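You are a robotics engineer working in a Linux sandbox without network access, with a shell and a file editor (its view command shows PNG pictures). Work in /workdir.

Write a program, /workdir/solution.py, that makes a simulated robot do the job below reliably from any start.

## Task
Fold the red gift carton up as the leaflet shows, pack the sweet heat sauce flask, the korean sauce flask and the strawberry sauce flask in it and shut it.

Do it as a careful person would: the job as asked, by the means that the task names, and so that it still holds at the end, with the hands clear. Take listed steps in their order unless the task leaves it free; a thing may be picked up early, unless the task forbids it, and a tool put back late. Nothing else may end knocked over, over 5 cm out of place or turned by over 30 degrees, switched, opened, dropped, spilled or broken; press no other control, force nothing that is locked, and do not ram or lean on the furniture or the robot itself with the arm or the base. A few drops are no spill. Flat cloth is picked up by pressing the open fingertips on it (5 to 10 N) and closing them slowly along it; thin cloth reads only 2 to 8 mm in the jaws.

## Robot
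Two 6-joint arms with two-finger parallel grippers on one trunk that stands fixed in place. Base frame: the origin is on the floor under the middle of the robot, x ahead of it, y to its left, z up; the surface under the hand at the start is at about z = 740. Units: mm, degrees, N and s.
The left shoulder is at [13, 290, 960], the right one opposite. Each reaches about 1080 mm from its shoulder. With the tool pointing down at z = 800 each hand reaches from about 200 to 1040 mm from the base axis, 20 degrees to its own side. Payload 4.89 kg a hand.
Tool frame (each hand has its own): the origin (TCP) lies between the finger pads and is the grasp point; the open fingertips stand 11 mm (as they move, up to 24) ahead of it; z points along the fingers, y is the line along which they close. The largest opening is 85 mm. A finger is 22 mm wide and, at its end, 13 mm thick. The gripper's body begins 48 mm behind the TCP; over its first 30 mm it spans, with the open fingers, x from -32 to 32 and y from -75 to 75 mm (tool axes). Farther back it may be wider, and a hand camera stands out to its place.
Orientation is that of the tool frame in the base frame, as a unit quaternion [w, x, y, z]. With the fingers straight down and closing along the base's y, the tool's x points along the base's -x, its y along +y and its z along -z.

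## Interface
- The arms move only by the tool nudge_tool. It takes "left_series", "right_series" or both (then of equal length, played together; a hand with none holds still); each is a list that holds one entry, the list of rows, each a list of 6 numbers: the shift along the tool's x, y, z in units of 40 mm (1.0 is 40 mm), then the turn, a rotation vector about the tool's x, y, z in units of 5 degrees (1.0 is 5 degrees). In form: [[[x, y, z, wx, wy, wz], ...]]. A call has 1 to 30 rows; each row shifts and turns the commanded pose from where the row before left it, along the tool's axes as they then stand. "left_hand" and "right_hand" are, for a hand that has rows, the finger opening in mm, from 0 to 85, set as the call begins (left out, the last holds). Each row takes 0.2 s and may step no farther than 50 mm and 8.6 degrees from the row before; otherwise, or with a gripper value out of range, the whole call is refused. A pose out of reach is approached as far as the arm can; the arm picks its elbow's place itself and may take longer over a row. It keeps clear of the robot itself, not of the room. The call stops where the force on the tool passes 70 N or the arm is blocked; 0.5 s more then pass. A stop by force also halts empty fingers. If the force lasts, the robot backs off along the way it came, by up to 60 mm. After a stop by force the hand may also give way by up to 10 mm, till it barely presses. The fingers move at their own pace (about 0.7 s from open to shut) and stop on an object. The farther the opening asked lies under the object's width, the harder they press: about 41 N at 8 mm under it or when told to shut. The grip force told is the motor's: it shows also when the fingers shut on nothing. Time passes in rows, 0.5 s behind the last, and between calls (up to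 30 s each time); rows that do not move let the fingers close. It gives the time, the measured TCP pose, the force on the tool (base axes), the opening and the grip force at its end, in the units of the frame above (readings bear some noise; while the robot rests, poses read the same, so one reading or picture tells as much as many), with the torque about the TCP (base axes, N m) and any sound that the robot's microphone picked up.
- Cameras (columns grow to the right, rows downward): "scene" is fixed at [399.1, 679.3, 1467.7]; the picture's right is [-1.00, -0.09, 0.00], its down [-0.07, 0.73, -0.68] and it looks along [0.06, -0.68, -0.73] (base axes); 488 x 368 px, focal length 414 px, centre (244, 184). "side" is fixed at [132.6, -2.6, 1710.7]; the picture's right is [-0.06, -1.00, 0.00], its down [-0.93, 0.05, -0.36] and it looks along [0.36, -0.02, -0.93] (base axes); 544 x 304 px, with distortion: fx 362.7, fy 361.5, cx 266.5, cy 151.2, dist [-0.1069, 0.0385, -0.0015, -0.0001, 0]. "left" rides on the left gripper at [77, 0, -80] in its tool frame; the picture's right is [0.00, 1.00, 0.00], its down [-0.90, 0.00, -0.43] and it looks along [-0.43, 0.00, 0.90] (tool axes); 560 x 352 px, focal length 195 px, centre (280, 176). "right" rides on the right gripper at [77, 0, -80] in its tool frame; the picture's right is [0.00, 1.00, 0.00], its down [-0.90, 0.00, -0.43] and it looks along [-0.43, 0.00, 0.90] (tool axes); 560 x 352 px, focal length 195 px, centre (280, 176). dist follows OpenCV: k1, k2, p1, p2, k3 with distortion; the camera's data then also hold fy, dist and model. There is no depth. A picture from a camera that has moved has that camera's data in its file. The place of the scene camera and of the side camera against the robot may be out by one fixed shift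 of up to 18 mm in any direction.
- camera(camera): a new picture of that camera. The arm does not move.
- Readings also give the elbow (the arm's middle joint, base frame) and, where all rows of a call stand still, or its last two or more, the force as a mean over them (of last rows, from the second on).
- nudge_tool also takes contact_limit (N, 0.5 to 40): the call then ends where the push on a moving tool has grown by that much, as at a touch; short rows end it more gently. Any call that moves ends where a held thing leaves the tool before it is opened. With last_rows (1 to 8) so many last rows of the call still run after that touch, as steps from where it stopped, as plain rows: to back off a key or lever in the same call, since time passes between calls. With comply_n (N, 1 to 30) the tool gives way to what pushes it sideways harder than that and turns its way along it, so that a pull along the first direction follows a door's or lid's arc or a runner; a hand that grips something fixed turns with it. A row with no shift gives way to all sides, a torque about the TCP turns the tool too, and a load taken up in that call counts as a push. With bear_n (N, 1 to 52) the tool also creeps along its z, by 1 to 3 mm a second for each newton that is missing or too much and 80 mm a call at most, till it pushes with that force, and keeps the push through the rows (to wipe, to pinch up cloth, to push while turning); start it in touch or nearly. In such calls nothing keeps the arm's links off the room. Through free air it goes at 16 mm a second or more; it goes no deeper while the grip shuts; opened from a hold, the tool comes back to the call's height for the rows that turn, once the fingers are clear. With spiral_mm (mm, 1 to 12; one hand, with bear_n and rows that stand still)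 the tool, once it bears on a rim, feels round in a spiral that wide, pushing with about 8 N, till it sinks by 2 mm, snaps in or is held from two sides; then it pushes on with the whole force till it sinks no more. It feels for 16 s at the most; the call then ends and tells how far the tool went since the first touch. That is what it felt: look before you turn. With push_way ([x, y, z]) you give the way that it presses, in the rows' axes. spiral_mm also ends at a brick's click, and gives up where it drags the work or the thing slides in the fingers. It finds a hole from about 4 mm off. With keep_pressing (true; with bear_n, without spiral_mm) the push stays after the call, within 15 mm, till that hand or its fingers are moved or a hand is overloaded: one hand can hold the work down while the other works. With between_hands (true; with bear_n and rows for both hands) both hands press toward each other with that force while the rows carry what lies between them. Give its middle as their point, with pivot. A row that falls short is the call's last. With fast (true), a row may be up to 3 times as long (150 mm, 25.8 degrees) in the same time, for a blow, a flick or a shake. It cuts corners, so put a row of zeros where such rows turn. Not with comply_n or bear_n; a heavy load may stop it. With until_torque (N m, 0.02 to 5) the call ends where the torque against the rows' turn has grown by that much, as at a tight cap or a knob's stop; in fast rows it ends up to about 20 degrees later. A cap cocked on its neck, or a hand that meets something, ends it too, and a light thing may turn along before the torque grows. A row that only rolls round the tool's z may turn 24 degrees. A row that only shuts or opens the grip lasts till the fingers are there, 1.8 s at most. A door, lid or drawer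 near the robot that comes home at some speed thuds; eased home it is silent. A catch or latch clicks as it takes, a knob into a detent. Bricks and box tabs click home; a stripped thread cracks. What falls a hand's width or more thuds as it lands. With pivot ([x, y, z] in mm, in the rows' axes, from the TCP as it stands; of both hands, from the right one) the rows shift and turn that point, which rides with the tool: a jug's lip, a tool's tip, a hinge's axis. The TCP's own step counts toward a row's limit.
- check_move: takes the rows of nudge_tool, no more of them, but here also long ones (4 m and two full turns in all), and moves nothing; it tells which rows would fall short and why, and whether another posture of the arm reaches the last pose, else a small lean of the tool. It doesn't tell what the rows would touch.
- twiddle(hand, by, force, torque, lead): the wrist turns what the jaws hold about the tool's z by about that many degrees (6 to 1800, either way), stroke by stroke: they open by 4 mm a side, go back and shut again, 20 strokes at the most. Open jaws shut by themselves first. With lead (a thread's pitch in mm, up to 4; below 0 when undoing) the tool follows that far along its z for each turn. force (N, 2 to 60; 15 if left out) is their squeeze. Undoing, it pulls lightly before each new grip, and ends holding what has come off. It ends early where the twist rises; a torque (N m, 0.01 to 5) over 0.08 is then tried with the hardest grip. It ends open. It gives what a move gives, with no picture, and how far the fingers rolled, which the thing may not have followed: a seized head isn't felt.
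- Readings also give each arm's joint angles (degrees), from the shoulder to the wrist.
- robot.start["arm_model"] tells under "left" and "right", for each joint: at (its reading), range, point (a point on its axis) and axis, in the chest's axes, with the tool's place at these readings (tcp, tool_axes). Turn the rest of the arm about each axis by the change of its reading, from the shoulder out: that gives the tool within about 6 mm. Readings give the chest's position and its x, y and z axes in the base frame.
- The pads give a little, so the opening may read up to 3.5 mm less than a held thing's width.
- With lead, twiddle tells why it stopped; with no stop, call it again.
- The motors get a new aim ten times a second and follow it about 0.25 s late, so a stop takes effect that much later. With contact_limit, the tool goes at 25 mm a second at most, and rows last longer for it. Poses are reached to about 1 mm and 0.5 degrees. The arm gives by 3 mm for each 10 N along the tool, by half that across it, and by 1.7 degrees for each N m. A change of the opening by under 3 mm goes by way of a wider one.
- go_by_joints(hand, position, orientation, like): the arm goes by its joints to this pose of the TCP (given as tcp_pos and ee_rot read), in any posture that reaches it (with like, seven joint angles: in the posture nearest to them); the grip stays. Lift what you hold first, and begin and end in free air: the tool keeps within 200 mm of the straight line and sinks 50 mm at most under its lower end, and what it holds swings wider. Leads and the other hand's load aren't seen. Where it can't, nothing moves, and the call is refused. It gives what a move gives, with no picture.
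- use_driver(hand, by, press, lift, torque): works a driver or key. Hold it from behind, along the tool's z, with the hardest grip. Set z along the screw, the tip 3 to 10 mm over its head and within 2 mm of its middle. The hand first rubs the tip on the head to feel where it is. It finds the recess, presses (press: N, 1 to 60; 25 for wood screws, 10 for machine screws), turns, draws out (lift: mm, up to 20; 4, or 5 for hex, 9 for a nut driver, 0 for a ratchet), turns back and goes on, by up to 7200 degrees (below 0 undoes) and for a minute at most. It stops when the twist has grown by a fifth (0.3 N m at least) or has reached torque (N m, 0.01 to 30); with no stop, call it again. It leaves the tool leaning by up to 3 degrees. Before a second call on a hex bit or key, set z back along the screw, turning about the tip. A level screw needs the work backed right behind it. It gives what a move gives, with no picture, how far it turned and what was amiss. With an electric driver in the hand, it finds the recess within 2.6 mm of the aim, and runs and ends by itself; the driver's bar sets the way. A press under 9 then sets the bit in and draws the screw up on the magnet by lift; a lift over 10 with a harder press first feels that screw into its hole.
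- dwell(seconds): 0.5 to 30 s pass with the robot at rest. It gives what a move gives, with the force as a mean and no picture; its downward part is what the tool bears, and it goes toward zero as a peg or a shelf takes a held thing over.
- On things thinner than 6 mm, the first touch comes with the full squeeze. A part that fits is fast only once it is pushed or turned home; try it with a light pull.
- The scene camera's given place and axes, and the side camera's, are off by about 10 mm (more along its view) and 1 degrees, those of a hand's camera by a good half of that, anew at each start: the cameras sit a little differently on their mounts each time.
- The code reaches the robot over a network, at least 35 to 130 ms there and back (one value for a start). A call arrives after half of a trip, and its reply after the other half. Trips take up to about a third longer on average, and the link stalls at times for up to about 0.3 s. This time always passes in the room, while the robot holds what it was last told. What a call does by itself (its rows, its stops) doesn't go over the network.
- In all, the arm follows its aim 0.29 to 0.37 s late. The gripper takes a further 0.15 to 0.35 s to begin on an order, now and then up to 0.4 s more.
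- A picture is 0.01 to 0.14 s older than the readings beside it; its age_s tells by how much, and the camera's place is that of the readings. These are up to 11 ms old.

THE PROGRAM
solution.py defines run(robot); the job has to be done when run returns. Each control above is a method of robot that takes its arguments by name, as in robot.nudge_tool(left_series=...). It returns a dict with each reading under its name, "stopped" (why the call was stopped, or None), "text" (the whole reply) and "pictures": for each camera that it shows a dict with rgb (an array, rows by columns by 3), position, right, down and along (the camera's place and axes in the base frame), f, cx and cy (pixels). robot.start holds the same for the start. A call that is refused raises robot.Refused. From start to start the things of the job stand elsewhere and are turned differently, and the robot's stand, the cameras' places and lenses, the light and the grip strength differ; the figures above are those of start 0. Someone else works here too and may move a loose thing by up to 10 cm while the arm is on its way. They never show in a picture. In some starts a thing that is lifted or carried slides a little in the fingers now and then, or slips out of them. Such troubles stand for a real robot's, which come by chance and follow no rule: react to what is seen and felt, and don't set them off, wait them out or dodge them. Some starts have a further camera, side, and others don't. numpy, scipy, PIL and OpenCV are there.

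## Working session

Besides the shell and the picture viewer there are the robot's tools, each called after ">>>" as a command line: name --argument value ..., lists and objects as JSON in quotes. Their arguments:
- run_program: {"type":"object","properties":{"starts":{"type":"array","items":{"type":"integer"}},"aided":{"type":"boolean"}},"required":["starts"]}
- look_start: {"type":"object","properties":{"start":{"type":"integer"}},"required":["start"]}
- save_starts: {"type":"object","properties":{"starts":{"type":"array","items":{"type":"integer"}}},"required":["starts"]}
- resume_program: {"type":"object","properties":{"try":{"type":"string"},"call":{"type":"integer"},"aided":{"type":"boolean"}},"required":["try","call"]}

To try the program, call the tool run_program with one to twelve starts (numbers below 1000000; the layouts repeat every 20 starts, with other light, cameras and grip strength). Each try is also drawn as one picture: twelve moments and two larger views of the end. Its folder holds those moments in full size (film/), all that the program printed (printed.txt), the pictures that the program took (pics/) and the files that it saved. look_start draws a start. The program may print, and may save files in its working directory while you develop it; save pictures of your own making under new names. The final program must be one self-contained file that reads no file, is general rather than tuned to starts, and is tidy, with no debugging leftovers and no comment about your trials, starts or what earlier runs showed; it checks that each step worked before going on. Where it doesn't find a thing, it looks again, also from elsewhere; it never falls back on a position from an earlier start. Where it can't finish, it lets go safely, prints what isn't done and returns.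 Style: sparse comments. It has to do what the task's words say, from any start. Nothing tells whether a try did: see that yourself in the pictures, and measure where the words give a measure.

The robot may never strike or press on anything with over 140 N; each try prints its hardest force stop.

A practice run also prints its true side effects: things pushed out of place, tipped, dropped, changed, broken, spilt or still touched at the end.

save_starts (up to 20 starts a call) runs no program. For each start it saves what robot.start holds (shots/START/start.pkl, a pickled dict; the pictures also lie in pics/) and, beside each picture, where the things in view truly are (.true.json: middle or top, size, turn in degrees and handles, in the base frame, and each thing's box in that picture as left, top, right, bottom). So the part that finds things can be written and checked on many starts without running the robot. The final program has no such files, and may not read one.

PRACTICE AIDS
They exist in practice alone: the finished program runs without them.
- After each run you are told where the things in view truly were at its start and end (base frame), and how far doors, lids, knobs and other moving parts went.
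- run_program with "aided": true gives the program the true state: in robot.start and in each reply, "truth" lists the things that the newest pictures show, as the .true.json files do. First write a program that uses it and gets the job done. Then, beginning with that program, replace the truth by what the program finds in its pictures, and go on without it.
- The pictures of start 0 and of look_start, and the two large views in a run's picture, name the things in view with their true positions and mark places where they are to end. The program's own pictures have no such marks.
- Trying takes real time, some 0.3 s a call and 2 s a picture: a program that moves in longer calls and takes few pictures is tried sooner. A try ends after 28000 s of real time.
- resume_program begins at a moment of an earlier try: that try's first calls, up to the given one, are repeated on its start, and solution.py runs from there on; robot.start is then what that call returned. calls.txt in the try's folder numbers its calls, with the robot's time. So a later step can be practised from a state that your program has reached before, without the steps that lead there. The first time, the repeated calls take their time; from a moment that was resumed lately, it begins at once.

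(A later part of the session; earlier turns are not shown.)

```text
truly, at the end (base frame, mm): red gift carton middle [533.0, 236.0, 741.0], turned -89.0 degrees; sweet heat sauce flask middle [528.0, 232.0, 751.0], turned -88.0 degrees; red gift carton inside top [537.0, 236.0, 743.0], turned -89.0 degrees; korean sauce flask middle [526.0, 233.0, 768.0], turned -88.0 degrees; strawberry sauce flask middle [530.0, 233.0, 785.0], turned -89.0 degrees; cream flask tray middle [492.0, -40.0, 747.0], turned -85.0 degrees; red gift carton left wall top middle [531.0, 316.0, 812.0], turned to 90.4 degrees (shut 90.0, open 0.0); red gift carton left lid wing middle [527.0, 305.0, 825.0], turned to 94.4 degrees (shut 90.0, open 0.0); red gift carton right wall top middle [534.0, 155.0, 812.0], turned to 92.0 degrees (shut 90.0, open 0.0); red gift carton right lid wing middle [530.0, 166.0, 825.0], turned to 95.3 degrees (shut 90.0, open 0.0); red gift carton left outer wall middle [531.0, 319.0, 777.0], turned to 89.6 degrees (shut 90.0, open 0.0); red gift carton right outer wall middle [534.0, 152.0, 777.0], turned to 89.6 degrees (shut 90.0, open 0.0); red gift carton left front ear middle [499.0, 315.0, 777.0], turned to 89.4 degrees (shut 90.0, open 0.0); red gift carton right front ear middle [503.0, 155.0, 777.0], turned to 89.4 degrees (shut 90.0, open 0.0); red gift carton left inner wall middle [531.0, 312.0, 778.0], turned to 89.0 degrees (shut 90.0, open 0.0); red gift carton right inner wall middle [534.0, 159.0, 778.0], turned to 87.4 degrees (shut 90.0, open 0.0)
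truly, parts that move: red gift carton left inner wall turns from 90 (shut) to 0 (open) degrees: -0 at the start, -0.1 to 137 on the way, 89 at the end; red gift carton left wall top turns from 90 (shut) to 0 (open) degrees: -0 at the start, -0 to 94.9 on the way, 90.4 at the end; red gift carton left back ear turns from 90 (shut) to 0 (open) degrees: 0 at the start, -78.8 to 148.3 on the way, 89.5 at the end; red gift carton left outer wall turns from 90 (shut) to 0 (open) degrees: 0 at the start, -0.2 to 90.4 on the way, 89.6 at the end; red gift carton left lid wing turns from 90 (shut) to 0 (open) degrees: 0 at the start, 0 to 166.1 on the way, 94.4 at the end; red gift carton right lid wing turns from 90 (shut) to 0 (open) degrees: 0 at the start, 0 to 167.9 on the way, 95.3 at the end; red gift carton left front ear turns from 90 (shut) to 0 (open) degrees: -0 at the start, -78.8 to 149 on the way, 89.4 at the end; red gift carton back wall turns from 90 (shut) to 0 (open) degrees: -0 at the start, -0 to 166.2 on the way, 91.1 at the end
The carton is folded, packed and shut.

start 327: the program ran to its end; ended at 769 s after 459 calls; force stops 0; side effects: none; picture: runs/051_start327/film.png
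truly, at the start (base frame, mm): red gift carton middle [403.0, 247.0, 741.0], turned -81.0 degrees; sweet heat sauce flask middle [509.0, -207.0, 752.0], turned 54.0 degrees; red gift carton inside top [407.0, 248.0, 743.0], turned -81.0 degrees; korean sauce flask middle [445.0, -155.0, 752.0], turned 47.0 degrees; strawberry sauce flask middle [381.0, -103.0, 752.0], turned 53.0 degrees; red gift carton left lid wing middle [557.0, 370.0, 741.0], turned to 0.0 degrees (shut 90.0, open 0.0); gift carton leaflet middle [716.0, -97.0, 873.0], turned -89.0 degrees; red gift carton tuck flap middle [654.0, 286.0, 741.0], turned to -0.0 degrees (shut 90.0, open 0.0); red gift carton lid middle [573.0, 274.0, 741.0], turned to -0.0 degrees (shut 90.0, open 0.0); red gift carton left back ear middle [471.0, 362.0, 741.0], turned to 0.0 degrees (shut 90.0, open 0.0); cream flask tray middle [443.0, -157.0, 747.0], turned 51.0 degrees; red gift carton back wall middle [489.0, 260.0, 741.0], turned to -0.0 degrees (shut 90.0, open 0.0); red gift carton right lid wing middle [587.0, 176.0, 741.0], turned to 0.0 degrees (shut 90.0, open 0.0); red gift carton left outer wall middle [384.0, 365.0, 741.0], turned to 0.0 degrees (shut 90.0, open 0.0); red gift carton left wall top middle [378.0, 403.0, 741.0], turned to -0.0 degrees (shut 90.0, open 0.0); red gift carton right back ear middle [503.0, 159.0, 741.0], turned to 0.0 degrees (shut 90.0, open 0.0)
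truly, at the end (base frame, mm): red gift carton middle [529.0, 239.0, 741.0], turned -90.0 degrees; sweet heat sauce flask middle [525.0, 239.0, 751.0], turned 90.0 degrees; red gift carton inside top [533.0, 239.0, 743.0], turned -90.0 degrees; korean sauce flask middle [526.0, 240.0, 768.0], turned 90.0 degrees; strawberry sauce flask middle [527.0, 241.0, 785.0], turned 90.0 degrees; red gift carton left lid wing middle [526.0, 309.0, 828.0], turned to 93.7 degrees (shut 90.0, open 0.0); red gift carton left wall top middle [529.0, 319.0, 813.0], turned to 89.6 degrees (shut 90.0, open 0.0); red gift carton right lid wing middle [526.0, 169.0, 828.0], turned to 94.0 degrees (shut 90.0, open 0.0); red gift carton right wall top middle [529.0, 159.0, 812.0], turned to 91.9 degrees (shut 90.0, open 0.0); red gift carton left outer wall middle [529.0, 322.0, 777.0], turned to 89.6 degrees (shut 90.0, open 0.0); red gift carton right outer wall middle [529.0, 155.0, 777.0], turned to 89.6 degrees (shut 90.0, open 0.0); red gift carton left front ear middle [499.0, 319.0, 777.0], turned to 89.4 degrees (shut 90.0, open 0.0); red gift carton right front ear middle [499.0, 159.0, 777.0], turned to 89.4 degrees (shut 90.0, open 0.0); red gift carton left inner wall middle [529.0, 315.0, 778.0], turned to 89.8 degrees (shut 90.0, open 0.0); red gift carton right inner wall middle [529.0, 162.0, 778.0], turned to 87.5 degrees (shut 90.0, open 0.0); red gift carton left back ear middle [557.0, 319.0, 775.0], turned to 89.5 degrees (shut 90.0, open 0.0)
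truly, parts that move: red gift carton left lid wing turns from 90 (shut) to 0 (open) degrees: 0 at the start, 0 to 165.2 on the way, 93.7 at the end; red gift carton tuck flap turns from 90 (shut) to 0 (open) degrees: -0 at the start, -16.6 to 119.2 on the way, 59.7 at the end; red gift carton lid turns from 90 (shut) to 0 (open) degrees: -0 at the start, -93.3 to 84.4 on the way, 44.4 at the end; red gift carton left back ear turns from 90 (shut) to 0 (open) degrees: 0 at the start, -78.8 to 150.2 on the way, 89.5 at the end; red gift carton back wall turns from 90 (shut) to 0 (open) degrees: -0 at the start, -0.1 to 165.9 on the way, 91.1 at the end; red gift carton right lid wing turns from 90 (shut) to 0 (open) degrees: 0 at the start, 0 to 165.6 on the way, 94 at the end; red gift carton left outer wall turns from 90 (shut) to 0 (open) degrees: 0 at the start, -0.2 to 90.4 on the way, 89.6 at the end; red gift carton left wall top turns from 90 (shut) to 0 (open) degrees: -0 at the start, -0 to 92.6 on the way, 89.6 at the end
The carton is folded, packed and shut.

start 328: the program ran to its end; ended at 844 s after 511 calls; force stops 0; side effects: none; picture: runs/051_start328/film.png
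truly, at the start (base frame, mm): red gift carton middle [375.0, 238.0, 741.0], turned -86.0 degrees; sweet heat sauce flask middle [503.0, -167.0, 752.0], turned 75.0 degrees; red gift carton inside top [379.0, 239.0, 743.0], turned -86.0 degrees; korean sauce flask middle [425.0, -141.0, 752.0], turned 68.0 degrees; strawberry sauce flask middle [347.0, -116.0, 752.0], turned 74.0 degrees; gift carton leaflet middle [779.0, -61.0, 873.0], turned -89.0 degrees; cream flask tray middle [424.0, -144.0, 747.0], turned 72.0 degrees; red gift carton tuck flap middle [628.0, 258.0, 741.0], turned to -0.0 degrees (shut 90.0, open 0.0); red gift carton lid middle [547.0, 252.0, 741.0], turned to -0.0 degrees (shut 90.0, open 0.0); red gift carton left lid wing middle [538.0, 349.0, 741.0], turned to 0.0 degrees (shut 90.0, open 0.0); red gift carton back wall middle [462.0, 245.0, 741.0], turned to -0.0 degrees (shut 90.0, open 0.0); red gift carton right lid wing middle [554.0, 154.0, 741.0], turned to 0.0 degrees (shut 90.0, open 0.0); red gift carton left back ear middle [452.0, 347.0, 741.0], turned to 0.0 degrees (shut 90.0, open 0.0); red gift carton right back ear middle [468.0, 142.0, 741.0], turned to 0.0 degrees (shut 90.0, open 0.0); red gift carton right inner wall middle [390.0, 43.0, 741.0], turned to -0.0 degrees (shut 90.0, open 0.0); red gift carton left outer wall middle [366.0, 357.0, 741.0], turned to 0.0 degrees (shut 90.0, open 0.0)
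truly, at the end (base frame, mm): red gift carton middle [531.0, 237.0, 741.0], turned -89.0 degrees; sweet heat sauce flask middle [530.0, 236.0, 751.0], turned 90.0 degrees; red gift carton inside top [535.0, 237.0, 743.0], turned -89.0 degrees; korean sauce flask middle [526.0, 237.0, 768.0], turned 92.0 degrees; strawberry sauce flask middle [530.0, 236.0, 785.0], turned 92.0 degrees; red gift carton right wall top middle [533.0, 157.0, 812.0], turned to 91.8 degrees (shut 90.0, open 0.0); red gift carton left wall top middle [529.0, 318.0, 813.0], turned to 87.7 degrees (shut 90.0, open 0.0); red gift carton right outer wall middle [534.0, 154.0, 777.0], turned to 89.6 degrees (shut 90.0, open 0.0); red gift carton right front ear middle [501.0, 156.0, 778.0], turned to 89.4 degrees (shut 90.0, open 0.0); red gift carton left outer wall middle [529.0, 321.0, 777.0], turned to 89.6 degrees (shut 90.0, open 0.0); red gift carton left front ear middle [497.0, 317.0, 778.0], turned to 89.4 degrees (shut 90.0, open 0.0); red gift carton right inner wall middle [533.0, 161.0, 778.0], turned to 87.6 degrees (shut 90.0, open 0.0); red gift carton right lid wing middle [536.0, 168.0, 784.0], turned to 95.6 degrees (shut 90.0, open 0.0); red gift carton left inner wall middle [529.0, 314.0, 778.0], turned to 91.7 degrees (shut 90.0, open 0.0); red gift carton left lid wing middle [533.0, 308.0, 784.0], turned to 93.7 degrees (shut 90.0, open 0.0); red gift carton right back ear middle [562.0, 158.0, 775.0], turned to 89.5 degrees (shut 90.0, open 0.0)
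truly, parts that move: red gift carton tuck flap turns from 90 (shut) to 0 (open) degrees: -0 at the start, -16 to 114.5 on the way, 87.4 at the end; red gift carton lid turns from 90 (shut) to 0 (open) degrees: -0 at the start, -88.3 to 93.3 on the way, 92.1 at the end; red gift carton left lid wing turns from 90 (shut) to 0 (open) degrees: 0 at the start, 0 to 165.2 on the way, 93.7 at the end; red gift carton back wall turns from 90 (shut) to 0 (open) degrees: -0 at the start, -0.1 to 166.6 on the way, 87.2 at the end; red gift carton right lid wing turns from 90 (shut) to 0 (open) degrees: 0 at the start, 0 to 168.6 on the way, 95.6 at the end; red gift carton left back ear turns from 90 (shut) to 0 (open) degrees: 0 at the start, -78.8 to 146.2 on the way, 89.5 at the end; red gift carton right back ear turns from 90 (shut) to 0 (open) degrees: 0 at the start, -78.8 to 147.8 on the way, 89.5 at the end; red gift carton right inner wall turns from 90 (shut) to 0 (open) degrees: -0 at the start, -0.1 to 135.5 on the way, 87.6 at the end
The carton is folded, packed and shut.

start 329: the program ran to its end; ended at 740 s after 456 calls; force stops 0; side effects: none; picture: runs/051_start329/film.png
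truly, at the start (base frame, mm): red gift carton middle [538.0, 138.0, 741.0], turned -97.0 degrees; sweet heat sauce flask middle [468.0, -344.0, 752.0], turned -28.0 degrees; red gift carton inside top [542.0, 138.0, 743.0], turned -97.0 degrees; korean sauce flask middle [510.0, -274.0, 752.0], turned -35.0 degrees; strawberry sauce flask middle [553.0, -204.0, 752.0], turned -29.0 degrees; cream flask tray middle [508.0, -273.0, 747.0], turned -31.0 degrees; red gift carton back wall middle [624.0, 128.0, 741.0], turned to -0.0 degrees (shut 90.0, open 0.0); red gift carton front wall middle [452.0, 148.0, 741.0], turned to -0.0 degrees (shut 90.0, open 0.0); red gift carton left outer wall middle [552.0, 256.0, 741.0], turned to 0.0 degrees (shut 90.0, open 0.0); red gift carton right inner wall middle [515.0, -56.0, 741.0], turned to -0.0 degrees (shut 90.0, open 0.0); red gift carton left back ear middle [635.0, 230.0, 741.0], turned to 0.0 degrees (shut 90.0, open 0.0); red gift carton right outer wall middle [524.0, 20.0, 741.0], turned to 0.0 degrees (shut 90.0, open 0.0); red gift carton left front ear middle [465.0, 250.0, 741.0], turned to -0.0 degrees (shut 90.0, open 0.0); red gift carton right back ear middle [610.0, 26.0, 741.0], turned to 0.0 degrees (shut 90.0, open 0.0); red gift carton right front ear middle [441.0, 46.0, 741.0], turned to -0.0 degrees (shut 90.0, open 0.0); red gift carton left wall top middle [556.0, 295.0, 741.0], turned to -0.0 degrees (shut 90.0, open 0.0)
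truly, at the end (base frame, mm): red gift carton middle [534.0, 240.0, 741.0], turned -91.0 degrees; sweet heat sauce flask middle [533.0, 237.0, 751.0], turned 90.0 degrees; red gift carton inside top [538.0, 239.0, 743.0], turned -91.0 degrees; korean sauce flask middle [527.0, 237.0, 768.0], turned 90.0 degrees; strawberry sauce flask middle [531.0, 239.0, 785.0], turned 88.0 degrees; red gift carton left wall top middle [536.0, 320.0, 813.0], turned to 89.4 degrees (shut 90.0, open 0.0); red gift carton left lid wing middle [531.0, 310.0, 825.0], turned to 94.5 degrees (shut 90.0, open 0.0); red gift carton right wall top middle [531.0, 159.0, 812.0], turned to 91.6 degrees (shut 90.0, open 0.0); red gift carton right lid wing middle [528.0, 170.0, 825.0], turned to 94.4 degrees (shut 90.0, open 0.0); red gift carton left outer wall middle [536.0, 323.0, 777.0], turned to 89.6 degrees (shut 90.0, open 0.0); red gift carton right outer wall middle [531.0, 156.0, 777.0], turned to 89.6 degrees (shut 90.0, open 0.0); red gift carton left front ear middle [504.0, 321.0, 777.0], turned to 89.4 degrees (shut 90.0, open 0.0); red gift carton right front ear middle [500.0, 160.0, 777.0], turned to 89.4 degrees (shut 90.0, open 0.0); red gift carton left inner wall middle [536.0, 316.0, 778.0], turned to 90.0 degrees (shut 90.0, open 0.0); red gift carton right inner wall middle [532.0, 163.0, 778.0], turned to 87.8 degrees (shut 90.0, open 0.0); red gift carton left back ear middle [564.0, 319.0, 775.0], turned to 89.5 degrees (shut 90.0, open 0.0)
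truly, parts that move: red gift carton back wall turns from 90 (shut) to 0 (open) degrees: -0 at the start, -0 to 166 on the way, 91.1 at the end; red gift carton front wall turns from 90 (shut) to 0 (open) degrees: -0 at the start, -0 to 166 on the way, 86 at the end; red gift carton left outer wall turns from 90 (shut) to 0 (open) degrees: 0 at the start, -0.2 to 90.4 on the way, 89.6 at the end; red gift carton right inner wall turns from 90 (shut) to 0 (open) degrees: -0 at the start, -0.1 to 135.8 on the way, 87.8 at the end; red gift carton left back ear turns from 90 (shut) to 0 (open) degrees: 0 at the start, -78.7 to 148 on the way, 89.5 at the end; red gift carton right outer wall turns from 90 (shut) to 0 (open) degrees: 0 at the start, -9.7 to 93.7 on the way, 89.6 at the end; red gift carton left front ear turns from 90 (shut) to 0 (open) degrees: -0 at the start, -78.8 to 148.3 on the way, 89.4 at the end; red gift carton right back ear turns from 90 (shut) to 0 (open) degrees: 0 at the start, -78.7 to 147.2 on the way, 89.5 at the end
The carton is folded, packed and shut.

start 331: the program ran to its end; ended at 808 s after 495 calls; force stops 0; side effects: none; picture: runs/051_start331/film.png
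truly, at the start (base frame, mm): red gift carton middle [671.0, 186.0, 741.0], turned 1.0 degrees; sweet heat sauce flask middle [697.0, -207.0, 752.0], turned 63.0 degrees; red gift carton inside top [671.0, 190.0, 743.0], turned 1.0 degrees; korean sauce flask middle [626.0, -166.0, 752.0], turned 56.0 degrees; strawberry sauce flask middle [555.0, -124.0, 752.0], turned 62.0 degrees; red gift carton lid middle [668.0, 358.0, 741.0], turned to -0.0 degrees (shut 90.0, open 0.0); red gift carton right lid wing middle [766.0, 359.0, 741.0], turned to 0.0 degrees (shut 90.0, open 0.0); red gift carton tuck flap middle [666.0, 440.0, 741.0], turned to -0.0 degrees (shut 90.0, open 0.0); red gift carton back wall middle [669.0, 273.0, 741.0], turned to -0.0 degrees (shut 90.0, open 0.0); red gift carton right back ear middle [772.0, 273.0, 741.0], turned to 0.0 degrees (shut 90.0, open 0.0); red gift carton left lid wing middle [570.0, 356.0, 741.0], turned to 0.0 degrees (shut 90.0, open 0.0); red gift carton left back ear middle [567.0, 269.0, 741.0], turned to 0.0 degrees (shut 90.0, open 0.0); cream flask tray middle [624.0, -168.0, 747.0], turned 60.0 degrees; red gift carton right outer wall middle [790.0, 188.0, 741.0], turned to 0.0 degrees (shut 90.0, open 0.0); red gift carton right wall top middle [829.0, 189.0, 741.0], turned to -0.0 degrees (shut 90.0, open 0.0); red gift carton right inner wall middle [867.0, 190.0, 741.0], turned to -0.0 degrees (shut 90.0, open 0.0)
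truly, at the end (base frame, mm): red gift carton middle [534.0, 238.0, 741.0], turned -90.0 degrees; sweet heat sauce flask middle [529.0, 235.0, 751.0], turned 90.0 degrees; red gift carton inside top [538.0, 238.0, 743.0], turned -90.0 degrees; korean sauce flask middle [530.0, 235.0, 768.0], turned 90.0 degrees; strawberry sauce flask middle [532.0, 235.0, 785.0], turned 91.0 degrees; red gift carton left wall top middle [534.0, 318.0, 812.0], turned to 90.6 degrees (shut 90.0, open 0.0); red gift carton left lid wing middle [530.0, 307.0, 825.0], turned to 95.1 degrees (shut 90.0, open 0.0); red gift carton right wall top middle [535.0, 158.0, 812.0], turned to 91.8 degrees (shut 90.0, open 0.0); red gift carton right lid wing middle [531.0, 167.0, 825.0], turned to 93.5 degrees (shut 90.0, open 0.0); red gift carton left outer wall middle [534.0, 321.0, 777.0], turned to 89.6 degrees (shut 90.0, open 0.0); red gift carton right outer wall middle [535.0, 154.0, 777.0], turned to 89.6 degrees (shut 90.0, open 0.0); red gift carton left front ear middle [502.0, 318.0, 777.0], turned to 89.4 degrees (shut 90.0, open 0.0); red gift carton right front ear middle [503.0, 158.0, 777.0], turned to 89.4 degrees (shut 90.0, open 0.0); red gift carton left inner wall middle [534.0, 314.0, 778.0], turned to 88.8 degrees (shut 90.0, open 0.0); red gift carton right inner wall middle [535.0, 161.0, 778.0], turned to 87.6 degrees (shut 90.0, open 0.0); red gift carton left back ear middle [562.0, 318.0, 775.0], turned to 89.5 degrees (shut 90.0, open 0.0)
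truly, parts that move: red gift carton lid turns from 90 (shut) to 0 (open) degrees: -0 at the start, -87 to 84.4 on the way, 48.2 at the end; red gift carton right lid wing turns from 90 (shut) to 0 (open) degrees: 0 at the start, 0 to 165 on the way, 93.5 at the end; red gift carton tuck flap turns from 90 (shut) to 0 (open) degrees: -0 at the start, -16.8 to 113.9 on the way, 55.6 at the end; red gift carton back wall turns from 90 (shut) to 0 (open) degrees: -0 at the start, -0.1 to 166.2 on the way, 90.5 at the end; red gift carton right back ear turns from 90 (shut) to 0 (open) degrees: 0 at the start, -78.8 to 144.9 on the way, 89.5 at the end; red gift carton left lid wing turns from 90 (shut) to 0 (open) degrees: 0 at the start, 0 to 167.9 on the way, 95.1 at the end; red gift carton left back ear turns from 90 (shut) to 0 (open) degrees: 0 at the start, -78.8 to 147.7 on the way, 89.5 at the end; red gift carton right outer wall turns from 90 (shut) to 0 (open) degrees: 0 at the start, -7.7 to 93.2 on the way, 89.6 at the end
The carton is folded, packed and shut.

start 333: the program ran to its end; ended at 831 s after 512 calls; force stops 0; side effects: none; picture: runs/051_start333/film.png
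truly, at the start (base frame, mm): red gift carton middle [514.0, 301.0, 741.0], turned 8.0 degrees; sweet heat sauce flask middle [552.0, -7.0, 752.0], turned 78.0 degrees; red gift carton inside top [514.0, 305.0, 743.0], turned 8.0 degrees; korean sauce flask middle [473.0, 14.0, 752.0], turned 71.0 degrees; strawberry sauce flask middle [393.0, 36.0, 752.0], turned 77.0 degrees; gift carton leaflet middle [752.0, -62.0, 873.0], turned -95.0 degrees; cream flask tray middle [472.0, 12.0, 747.0], turned 75.0 degrees; red gift carton right lid wing middle [588.0, 484.0, 741.0], turned to 0.0 degrees (shut 90.0, open 0.0); red gift carton lid middle [491.0, 472.0, 741.0], turned to -0.0 degrees (shut 90.0, open 0.0); red gift carton right back ear middle [604.0, 399.0, 741.0], turned to 0.0 degrees (shut 90.0, open 0.0); red gift carton tuck flap middle [480.0, 553.0, 741.0], turned to -0.0 degrees (shut 90.0, open 0.0); red gift carton back wall middle [502.0, 387.0, 741.0], turned to -0.0 degrees (shut 90.0, open 0.0); red gift carton left lid wing middle [394.0, 458.0, 741.0], turned to 0.0 degrees (shut 90.0, open 0.0); red gift carton right outer wall middle [632.0, 317.0, 741.0], turned to 0.0 degrees (shut 90.0, open 0.0); red gift carton right wall top middle [671.0, 322.0, 741.0], turned to -0.0 degrees (shut 90.0, open 0.0); red gift carton left back ear middle [401.0, 372.0, 741.0], turned to 0.0 degrees (shut 90.0, open 0.0)
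truly, at the end (base frame, mm): red gift carton middle [539.0, 238.0, 741.0], turned -86.0 degrees; sweet heat sauce flask middle [537.0, 235.0, 751.0], turned 93.0 degrees; red gift carton inside top [543.0, 238.0, 743.0], turned -86.0 degrees; korean sauce flask middle [534.0, 234.0, 768.0], turned 93.0 degrees; strawberry sauce flask middle [537.0, 236.0, 785.0], turned 94.0 degrees; red gift carton left wall top middle [534.0, 318.0, 813.0], turned to 88.3 degrees (shut 90.0, open 0.0); red gift carton left lid wing middle [531.0, 308.0, 825.0], turned to 94.3 degrees (shut 90.0, open 0.0); red gift carton right wall top middle [545.0, 158.0, 813.0], turned to 90.0 degrees (shut 90.0, open 0.0); red gift carton right lid wing middle [540.0, 168.0, 825.0], turned to 94.2 degrees (shut 90.0, open 0.0); cream flask tray middle [470.0, 14.0, 747.0], turned 75.0 degrees; red gift carton left outer wall middle [534.0, 322.0, 777.0], turned to 89.6 degrees (shut 90.0, open 0.0); red gift carton right outer wall middle [545.0, 155.0, 777.0], turned to 89.6 degrees (shut 90.0, open 0.0); red gift carton left front ear middle [503.0, 316.0, 777.0], turned to 89.4 degrees (shut 90.0, open 0.0); red gift carton right front ear middle [513.0, 156.0, 777.0], turned to 89.4 degrees (shut 90.0, open 0.0); red gift carton left inner wall middle [534.0, 314.0, 778.0], turned to 91.2 degrees (shut 90.0, open 0.0); red gift carton right inner wall middle [544.0, 162.0, 778.0], turned to 89.4 degrees (shut 90.0, open 0.0)
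truly, parts that move: red gift carton right lid wing turns from 90 (shut) to 0 (open) degrees: 0 at the start, 0 to 166.2 on the way, 94.2 at the end; red gift carton lid turns from 90 (shut) to 0 (open) degrees: -0 at the start, -86.5 to 83.8 on the way, 47.5 at the end; red gift carton right back ear turns from 90 (shut) to 0 (open) degrees: 0 at the start, -78.7 to 145.6 on the way, 89.5 at the end; red gift carton tuck flap turns from 90 (shut) to 0 (open) degrees: -0 at the start, -16 to 116.1 on the way, 58.4 at the end; red gift carton back wall turns from 90 (shut) to 0 (open) degrees: -0 at the start, -0.1 to 166.1 on the way, 91.1 at the end; red gift carton left lid wing turns from 90 (shut) to 0 (open) degrees: 0 at the start, 0 to 166 on the way, 94.3 at the end; red gift carton right outer wall turns from 90 (shut) to 0 (open) degrees: 0 at the start, -3.7 to 93.4 on the way, 89.6 at the end; red gift carton right wall top turns from 90 (shut) to 0 (open) degrees: -0 at the start, -0 to 93.1 on the way, 90 at the end
The carton is folded, packed and shut.

start 337: the program ran to its end; ended at 800 s after 469 calls; force stops 0; side effects: none; picture: runs/051_start337/film.png
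truly, at the start (base frame, mm): red gift carton middle [507.0, 86.0, 741.0], turned -47.0 degrees; sweet heat sauce flask middle [526.0, -189.0, 752.0], turned -136.0 degrees; red gift carton inside top [510.0, 89.0, 743.0], turned -47.0 degrees; korean sauce flask middle [580.0, -251.0, 752.0], turned -143.0 degrees; strawberry sauce flask middle [633.0, -313.0, 752.0], turned -137.0 degrees; red gift carton lid middle [633.0, 203.0, 741.0], turned to -0.0 degrees (shut 90.0, open 0.0); red gift carton tuck flap middle [693.0, 259.0, 741.0], turned to -0.0 degrees (shut 90.0, open 0.0); red gift carton right lid wing middle [699.0, 131.0, 741.0], turned to 0.0 degrees (shut 90.0, open 0.0); red gift carton back wall middle [571.0, 145.0, 741.0], turned to -0.0 degrees (shut 90.0, open 0.0); red gift carton left lid wing middle [566.0, 275.0, 741.0], turned to 0.0 degrees (shut 90.0, open 0.0); red gift carton right back ear middle [639.0, 69.0, 741.0], turned to 0.0 degrees (shut 90.0, open 0.0); red gift carton left back ear middle [500.0, 220.0, 741.0], turned to 0.0 degrees (shut 90.0, open 0.0); red gift carton right outer wall middle [588.0, -1.0, 741.0], turned to 0.0 degrees (shut 90.0, open 0.0); red gift carton right wall top middle [614.0, -30.0, 741.0], turned to -0.0 degrees (shut 90.0, open 0.0); red gift carton left outer wall middle [426.0, 173.0, 741.0], turned to 0.0 degrees (shut 90.0, open 0.0); red gift carton right inner wall middle [640.0, -57.0, 741.0], turned to -0.0 degrees (shut 90.0, open 0.0)
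truly, at the end (base frame, mm): red gift carton middle [538.0, 236.0, 741.0], turned -89.0 degrees; sweet heat sauce flask middle [533.0, 234.0, 751.0], turned -90.0 degrees; red gift carton inside top [542.0, 236.0, 743.0], turned -89.0 degrees; korean sauce flask middle [530.0, 232.0, 768.0], turned -90.0 degrees; strawberry sauce flask middle [536.0, 233.0, 785.0], turned -89.0 degrees; red gift carton left wall top middle [536.0, 316.0, 813.0], turned to 90.3 degrees (shut 90.0, open 0.0); red gift carton left lid wing middle [533.0, 306.0, 825.0], turned to 94.1 degrees (shut 90.0, open 0.0); red gift carton right wall top middle [539.0, 156.0, 812.0], turned to 92.5 degrees (shut 90.0, open 0.0); red gift carton right lid wing middle [534.0, 166.0, 825.0], turned to 94.7 degrees (shut 90.0, open 0.0); red gift carton left outer wall middle [536.0, 320.0, 777.0], turned to 89.6 degrees (shut 90.0, open 0.0); red gift carton right outer wall middle [539.0, 153.0, 777.0], turned to 89.6 degrees (shut 90.0, open 0.0); red gift carton left front ear middle [505.0, 316.0, 777.0], turned to 89.4 degrees (shut 90.0, open 0.0); red gift carton right front ear middle [508.0, 156.0, 777.0], turned to 89.4 degrees (shut 90.0, open 0.0); red gift carton left inner wall middle [537.0, 313.0, 778.0], turned to 89.1 degrees (shut 90.0, open 0.0); red gift carton right inner wall middle [539.0, 160.0, 778.0], turned to 87.0 degrees (shut 90.0, open 0.0); red gift carton left back ear middle [565.0, 317.0, 775.0], turned to 89.5 degrees (shut 90.0, open 0.0)
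truly, parts that move: red gift carton lid turns from 90 (shut) to 0 (open) degrees: -0 at the start, -86.8 to 84.1 on the way, 47.9 at the end; red gift carton tuck flap turns from 90 (shut) to 0 (open) degrees: -0 at the start, -16.6 to 113.9 on the way, 55.2 at the end; red gift carton right lid wing turns from 90 (shut) to 0 (open) degrees: 0 at the start, 0 to 166.7 on the way, 94.7 at the end; red gift carton back wall turns from 90 (shut) to 0 (open) degrees: -0 at the start, -0.1 to 166.2 on the way, 91.1 at the end; red gift carton left lid wing turns from 90 (shut) to 0 (open) degrees: 0 at the start, 0 to 165.9 on the way, 94.1 at the end; red gift carton right back ear turns from 90 (shut) to 0 (open) degrees: 0 at the start, -78.8 to 145.3 on the way, 89.5 at the end; red gift carton left back ear turns from 90 (shut) to 0 (open) degrees: 0 at the start, -78.8 to 147.7 on the way, 89.5 at the end; red gift carton right outer wall turns from 90 (shut) to 0 (open) degrees: 0 at the start, -4.8 to 93.3 on the way, 89.6 at the end
The carton is folded, packed and shut.
```

```bash
cd /workdir; ls; cat b.sh; cat lg.sh; wc -l core.py eyes.py flask.py table.py hands.py job.py lid.py dev.py; ls runs | tail -30
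```

```text
b.sh
core.py
dev.py
dry.py
e1.py
e10.py
e11.py
e12.py
e2.py
e3.py
e4.py
e5.py
e6.py
e7.py
e8.py
e9.py
eyes.py
feas.py
final.py
flask.py
flask_v1.py
fo.py
ft.py
fv.py
hands.py
ht.py
job.py
job_old.py
kin.py
last.sh
lay.py
lg.sh
lib.py
lib0.py
lid.py
log.txt
logs.sh
m.py
mock.py
mont.py
old
ortho.py
pics
runs
shots
show.py
sn.py
solution.py
start0
t1.py
t2.py
t3.py
t4.py
t5.py
t6.py
t7.py
table.py
tr.py
tt.py
tt2.py
v
vp.py
vt.py
vt2.py
cat core.py eyes.py flask.py table.py hands.py job.py lid.py > final.py
if [ "$1" = final ]; then cp final.py solution.py; else cat final.py dev.py > solution.py; [ "$1" = short ] && echo SHORT=1 >> solution.py; [ "$1" = exp ] && echo EXP=1 >> solution.py; fi
wc -l solution.py
#!/bin/bash
# lg.sh run pattern : compact log
cut -c1-260 $(ls -d /workdir/runs/*$1* | tail -1)/log.txt | sed 's/^LOOK //; s/ lfe=\(89\|90\) lbe=\(89\|90\)//; s/ [lr]o=\(89\|90\) [lr]t=93 [lr]i=86//g; s/ rfe=\(89\|90\) rbe=\(89\|90\)//; s/stopped in row //; s/; the commanded pose is now.*//; s/  */ /g; s/\[ /[/g'
  154 core.py
  233 eyes.py
   43 flask.py
   72 table.py
  204 hands.py
  367 job.py
  249 lid.py
   99 dev.py
 1421 total
047_start211
047_start216
048_start302
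048_start303
048_start306
048_start308
049_start304
049_start309
049_start310
049_start312
050_start305
050_start314
050_start315
050_start316
050_start318
050_start319
050_start324
050_start332
051_start321
051_start322
051_start323
051_start326
051_start327
051_start328
051_start329
051_start331
051_start333
051_start336
051_start337
051_start339
```

```bash
cd /workdir; cat lid.py
```

```text
class Job(Walls):
    """Packs the box and shuts it."""

    def seek(self, name):
        """Looks for a flask from one place after another, over the tray and on the way to the box."""
        x = max(400, self.table.front + 180)
        for dx, y, roll in ((0, -130, 0), (80, -200, 25), (40, 40, 0), (110, -60, -50), (20, 150, -30), (0, -220, 50)):
            M = self.C.T @ turn(EZ, roll) @ tool(-EX)
            self.travel({R: (self.local(vec(x + dx, y, TABLE + 190)), M, 85)}, 170)
            found = find_flask(self.picture(R), name, vec(x + dx, y), 260)
            if found and found[0][0] < self.table.back - 240:
                yield found

    def pick(self, name, place, yaw):
        def above(height, along=0):
            axis = end * vec(cos(yaw), sin(yaw), 0)
            return vec(*self.local(place + axis * along)[:2], height), self.C.T @ tool(axis)

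        for height, along, gap in ((70, 0, 70), (105, -30, 70), (70, 0, 66), (120, 30, 60), (70, 0, 58), (70, 0, 66)):
            end = 1 if cos(yaw - 225) > 0 else -1  # keeps the wrist off its stops
            self.travel({R: (*above(height, along), gap)}, 130)
            found = find_flask(self.picture(R), name, place, 110)
            if found:
                moved = np.linalg.norm(found[0] - place) > 15 or cos(found[1] - yaw) < cos(15)
                place, yaw = found
                if not moved:
                    # The open fingers stay over the tray's rim; they go deeper once they are close to the flask.
                    low = 16.5 - 5 * (self.table.room(self.table.things, [(0, 0)], place) > 5)
                    self.go(R, [above(55), above(32)], step=20)
                    self.go(R, [above(low)], step=5, contact_limit=6)
                    if self.tip(R)[2] < low + 3:
                        self.grip(R, 55, 2)
                        self.go(R, [above(low - 7)], step=2, contact_limit=4)
                        if 44 < self.grip(R, 0) < 54:
                            return True
                    self.go(R, [above(70)], gap, wait=3, step=20)
            elif height > 70:
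                break
        return False

    def stow(self, name, level):
        """Carries the held flask low over the table and sets it into the box. Returns whether it got there."""
        M, place = tool(EX), vec(0, -3, 0)
        over = self.world(place + EZ * 100, M, 50)
        if self.tip(R)[0] > 200:
            way = self.route(R, vec(195, -3, 42), M, 50, 42) + [self.world(vec(150, -3, 100), M, 50), over]
        else:
            way = self.route(R, place + EZ * 100, M, 50, 100)
        self.play({R: way}, still=1, step=44)
        arrived = self.opening(R) > 40
        self.look()
        if self.opening(R) > 40:
            found = find_flask(self.views[1], name, self.pose(R)[0], 25, self.tip(R)[2] + 12)
            if found:
                place[0] = (self.tip(R) - self.local(found[0]))[0]
            self.go(R, [(place + EZ * 100, M), (place + EZ * 62, M)], step=20)
            self.go(R, [(place + EZ * max(31, 7 + 17 * level), M)], step=5, contact_limit=3)
        self.go(R, [(self.tip(R) + EZ * 2, M), (place + EZ * 110, M)], 57, wait=3, step=30)
        return arrived

    def packed(self, name, level):
        for tip in (None, vec(-25, -20, 130)):
            if tip is not None:
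                self.go(R, [(tip, tool(EX))], 85)
            found = find_flask(self.picture(R), name, self.O, 40, 20 + 17 * level)
            if found:
                return True
        return False

    def pack(self, level):
        name = FLASKS[level]
        for _ in range(5):
            if not any(self.pick(name, *found) for found in self.seek(name)):
                break
            arrived = self.stow(name, level)
            if self.packed(name, level) or arrived:
                return
        raise Failed('the %s flask cannot be picked up' % name)

    @staticmethod
    def edgewise(wall, lid, d, flap=None):
        """Fingertips astride the lid, d from its hinge, or astride the tuck flap, d from the flap's hinge."""
        z = -wall_way(lid + (flap or 0))
        p = vec(0, 51.5, 1.5) + 71 * wall_way(wall) - z * d + (0 if flap is None else 99.7 * wall_way(lid))
        y = np.cross(EX, z)
        return p, turn(y, 0 if flap is None else 25) @ np.c_[-EX, y, z]

    def raise_lid(self):
        """Forks the tuck flap's left edge, swings the lid upright and takes it between the fingers."""
        def at(deg, off, depth=25):
            z = vec(sin(50), 0, -cos(50))
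            y = unit(np.cross(wall_way(deg), z))
            return self.edgewise(self.angle('back'), deg, 135)[0] - EX * 66.5 + z * depth - y * off, np.c_[np.cross(y, z), y, z]

        self.approach({L: (*at(self.slope(), 10, -30), 70), R: (vec(81, -22, 92), tool(-EY, -EY * 0.3), 0)}, 150)
        self.hold_down(R, 20, 75)
        self.go(L, [at(self.slope(), 10)], step=20)
        self.go(L, [at(t, 33) for t in steps(self.slope(), 86, 7)], step=25)
        self.go(L, [at(90, 0)], 10, step=11, still=1)
        self.go(L, [self.edgewise(self.angle('back'), 90, d) for d in (118, 97)], step=20)
        self.go(L, [self.edgewise(self.angle('back'), 90, 94)], 0, still=2)
        if not self.on_card(L):
            raise Failed('the lid cannot be gripped')
        self.travel({R: (vec(190, 40, 150), tool(EX, EX), 0)}, 100)
        self.go(L, [self.edgewise(88, t, 94) for t in np.r_[steps(90, 122, 7), steps(122, 90, 7)]])
        self.expect({'back': 87, 'lid': 4, 'flap': -1}, 3)

    def slope(self):
        return self.angle('back') + self.angle('lid')

    def take_lid(self, s):
        p, M = self.edgewise(88, 90, 125)
        self.approach({s: (p + s * EX * 125, M, 76)}, 175)
        self.go(s, [(p, M)], step=30)
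        self.go(s, [(p, M), self.edgewise(88, 90, 97)], 10, wait=3, step=15)
        self.go(s, [self.edgewise(88, 90, 94)], 0, still=2)
        if not self.on_card(s):
            raise Failed('the lid cannot be gripped')

    def wing(self, s):
        def at(deg):
            M = tool(s * EX, vec(s, np.interp(deg, (70, 150), (0, -0.85)), 0))
            u, n = s * EX * cos(deg) - EY * sin(deg), s * EX * sin(deg) + EY * cos(deg)
            return self.behind(vec(72 * s, 55, 128), u, n, 62, 42, M), M

        name = HAND[s] + ' wing'
        for _ in range(3):
            p, M = at(-16)
            self.travel({s: (p + s * EX * 50, M, 0)}, 160)
            self.go(s, [(p, M)] + sweep(at, 8, [-16], [170]), step=25, still=15)
            p, M = at(80)
            self.go(s, sweep(at, 8, [170], [80]) + [(p + s * EX * 70, M)], step=30)
            self.travel({s: (vec(s * 125, -30, 195), tool(-EY, -EY * 0.4), 0)}, 140)
            self.expect({name: 88})
            if self.confirm(name, 76, 115, 60, 30, 0):
                return
        raise Failed('the %s does not stay folded' % name)

    def wings(self):
        self.raise_lid()
        self.wing(R)
        p, M = self.edgewise(88, 90, 112)
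        self.go(L, [(p, M), (p - EX * 250, M)], 40, wait=3)
        self.take_lid(R)
        self.wing(L)

    def hold_rim(self, s):
        """Holds the box down by a side wall without pushing that wall inward."""
        self.approach({s: (vec(s * 88, -15, 92), tool(s * EX, s * EX * tan(21)), 0)}, 100)
        self.hold_down(s, 28, 68)
        for _ in range(3):
            push = self.felt(s)[0]
            if s * push > 3:
                self.shift(s, EX * push * 0.25, still=2, loaded=True)

    def flap(self):
        self.hold_rim(L)
        self.go(R, [self.edgewise(88, 90, 120), self.edgewise(88, 90, 24, 0)], 16, wait=2, step=16)
        self.grip(R, 0, 2)
        self.go(R, [self.edgewise(88, np.interp(t, (0, 50), (90, 62)), 24, t) for t in steps(0, 116, 7)])
        self.go(R, [self.edgewise(88, np.interp(t, (62, 116), (98, 62)), 24, t) for t in steps(116, 62, 7)])
        self.go(R, [self.edgewise(88, 98, 95, 62)], 30, wait=2, step=25)
        self.expect({'lid': 6, 'flap': 58})
        if not self.confirm('flap', 40, 100, 25, 0):
            raise Failed('the tuck flap does not stay folded')

    @staticmethod
    def closing(gap):
        """One finger bears on the lid and the other on the tuck flap, which it steers in behind the front wall."""
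        def on_lid(lid, r):
            return vec(-10, 53, 72.5) + (99.7 - r) * wall_way(lid) + 1.5 * wall_way(lid - 90)

        def astride(lid, flap, r):
            a = on_lid(lid, np.sqrt((gap - 2) ** 2 - (r * sin(flap)) ** 2) - r * cos(flap))
            b = on_lid(lid, 0) - 1.5 * wall_way(lid - 90) + r * wall_way(lid + flap) + 1.5 * wall_way(lid + flap - 90)
            y = unit(a - b)
            return (a + b) / 2, np.c_[-EX, y, np.cross(y, EX)]

        # The lid goes first: bent forward, it is stiff enough for the flap to be folded against it.
        stations = (86, 80, 50), (100, 73, 48), (116, 76, 47), (124, 90, 47), (127, 106, 47), (131, 122, 45), (140, 121, 43), (152, 118, 42)
        p, M = astride(*stations[0])
        flat = tool(-EX, EY * tan(10))
        return ([(p - M[:, 2] * 45, M), (p, M)] + sweep(astride, 5, *stations),
                [(on_lid(t, 45) - flat[:, 1] * gap / 2, flat) for t in (153, 156, 160, 164, 168, 172)])

    def reopen(self):
        """Pushes a half-shut lid back by the tuck flap's end, so that it comes to rest upright."""
        def at(lid, off=0):
            M = tool(-EX, EY * tan(np.interp(lid, (80, 140), (28, -5))))
            return self.edgewise(self.angle('back'), lid, 65, self.angle('flap'))[0] + M @ (10, -13 - off, 18), M

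        self.approach({L: (*at(self.slope(), 25), 0)}, 205)
        self.go(L, [at(self.slope(), 25)] + sweep(at, 6, [self.slope()], [60], [100]) + [at(100, 25)], step=20)
        self.expect({'back': 85, 'lid': 8, 'flap': 55})

    def shut(self):
        gap = 56
        steer, push = self.closing(gap)
        for _ in range(3):
            self.go(R, [(vec(190, -40, 205), tool(-EY))], 0)
            self.hold_rim(R)
            if 108 < self.slope() < 160:
                self.reopen()
            way = steer + push if self.slope() < 160 else push
            self.approach({L: (*way[0], gap)}, 205)
            self.go(L, way[1:], step=8, astep=4, contact_limit=16)
            if np.linalg.norm(self.tip(L) - way[-1][0]) < 6:
                self.go(L, [], still=8, bear_n=15, push_way=-EZ)
            tip, M = self.tip(L), self.axes(L)
            self.go(L, [(tip - M[:, 2] * d, M) for d in (*range(3, 31, 3), 45, 70)], loaded=True)
            if self.inspect():
                self.travel({s: self.park(s) for s in HAND}, 150)
                return
        raise Failed('the lid does not stay shut')

    def inspect(self):
        self.travel({s: (vec(s * 170, 0, 85), tool(s * EX, s * EX), 0) for s in HAND}, 200, R)
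        self.expect({'back': 87, 'lid': 92, 'flap': 88, 'left wing': 89, 'right wing': 89}, 3, 1)
        share = self.look({'lid': 75, 'flap': 80}, *({'lid': deg, 'flap': 60} for deg in (52, 30, 8)))
        return share > 0.73 and self.slope() > 170

    def let_go(self):
        self.pressing.clear()
        for s in HAND:
            with suppress(Failed, self.robot.Refused):
                if self.gap[s] == 0 and self.opening(s) > 40:
                    self.shift(s, EZ * (10 - self.tip(s)[2]), step=5, contact_limit=3)
                p, M = self.pose(s)
                if p[2] < TABLE + 260:
                    away = p - M[:, 2] * 45
                    self.play({s: [(away, M), (away + EZ * 90, M)]}, {s: 62}, wait=4, step=15)


def run(robot):
    job = Job(robot)
    stages = [('find the carton', job.survey), ('raise the back wall', job.back_wall), ('raise the front wall', job.front_wall),
              ('fold the ears in', job.ears), ('raise the outer walls', job.outer_walls), ('lock the inner walls', job.inner_walls),
              *(('pack the %s flask' % name, partial(job.pack, k)) for k, name in enumerate(FLASKS)),
              ('fold the wings', job.wings), ('fold the tuck flap', job.flap), ('shut the lid', job.shut)]
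    for k, (_, stage) in enumerate(stages):
        try:
            stage()
        except (Failed, robot.Refused) as trouble:
            job.let_go()
            print('Stopped: %s. Not done: %s.' % (trouble, ', '.join(what for what, _ in stages[k:])))
            return
    print('The carton is folded, packed and shut.')
```

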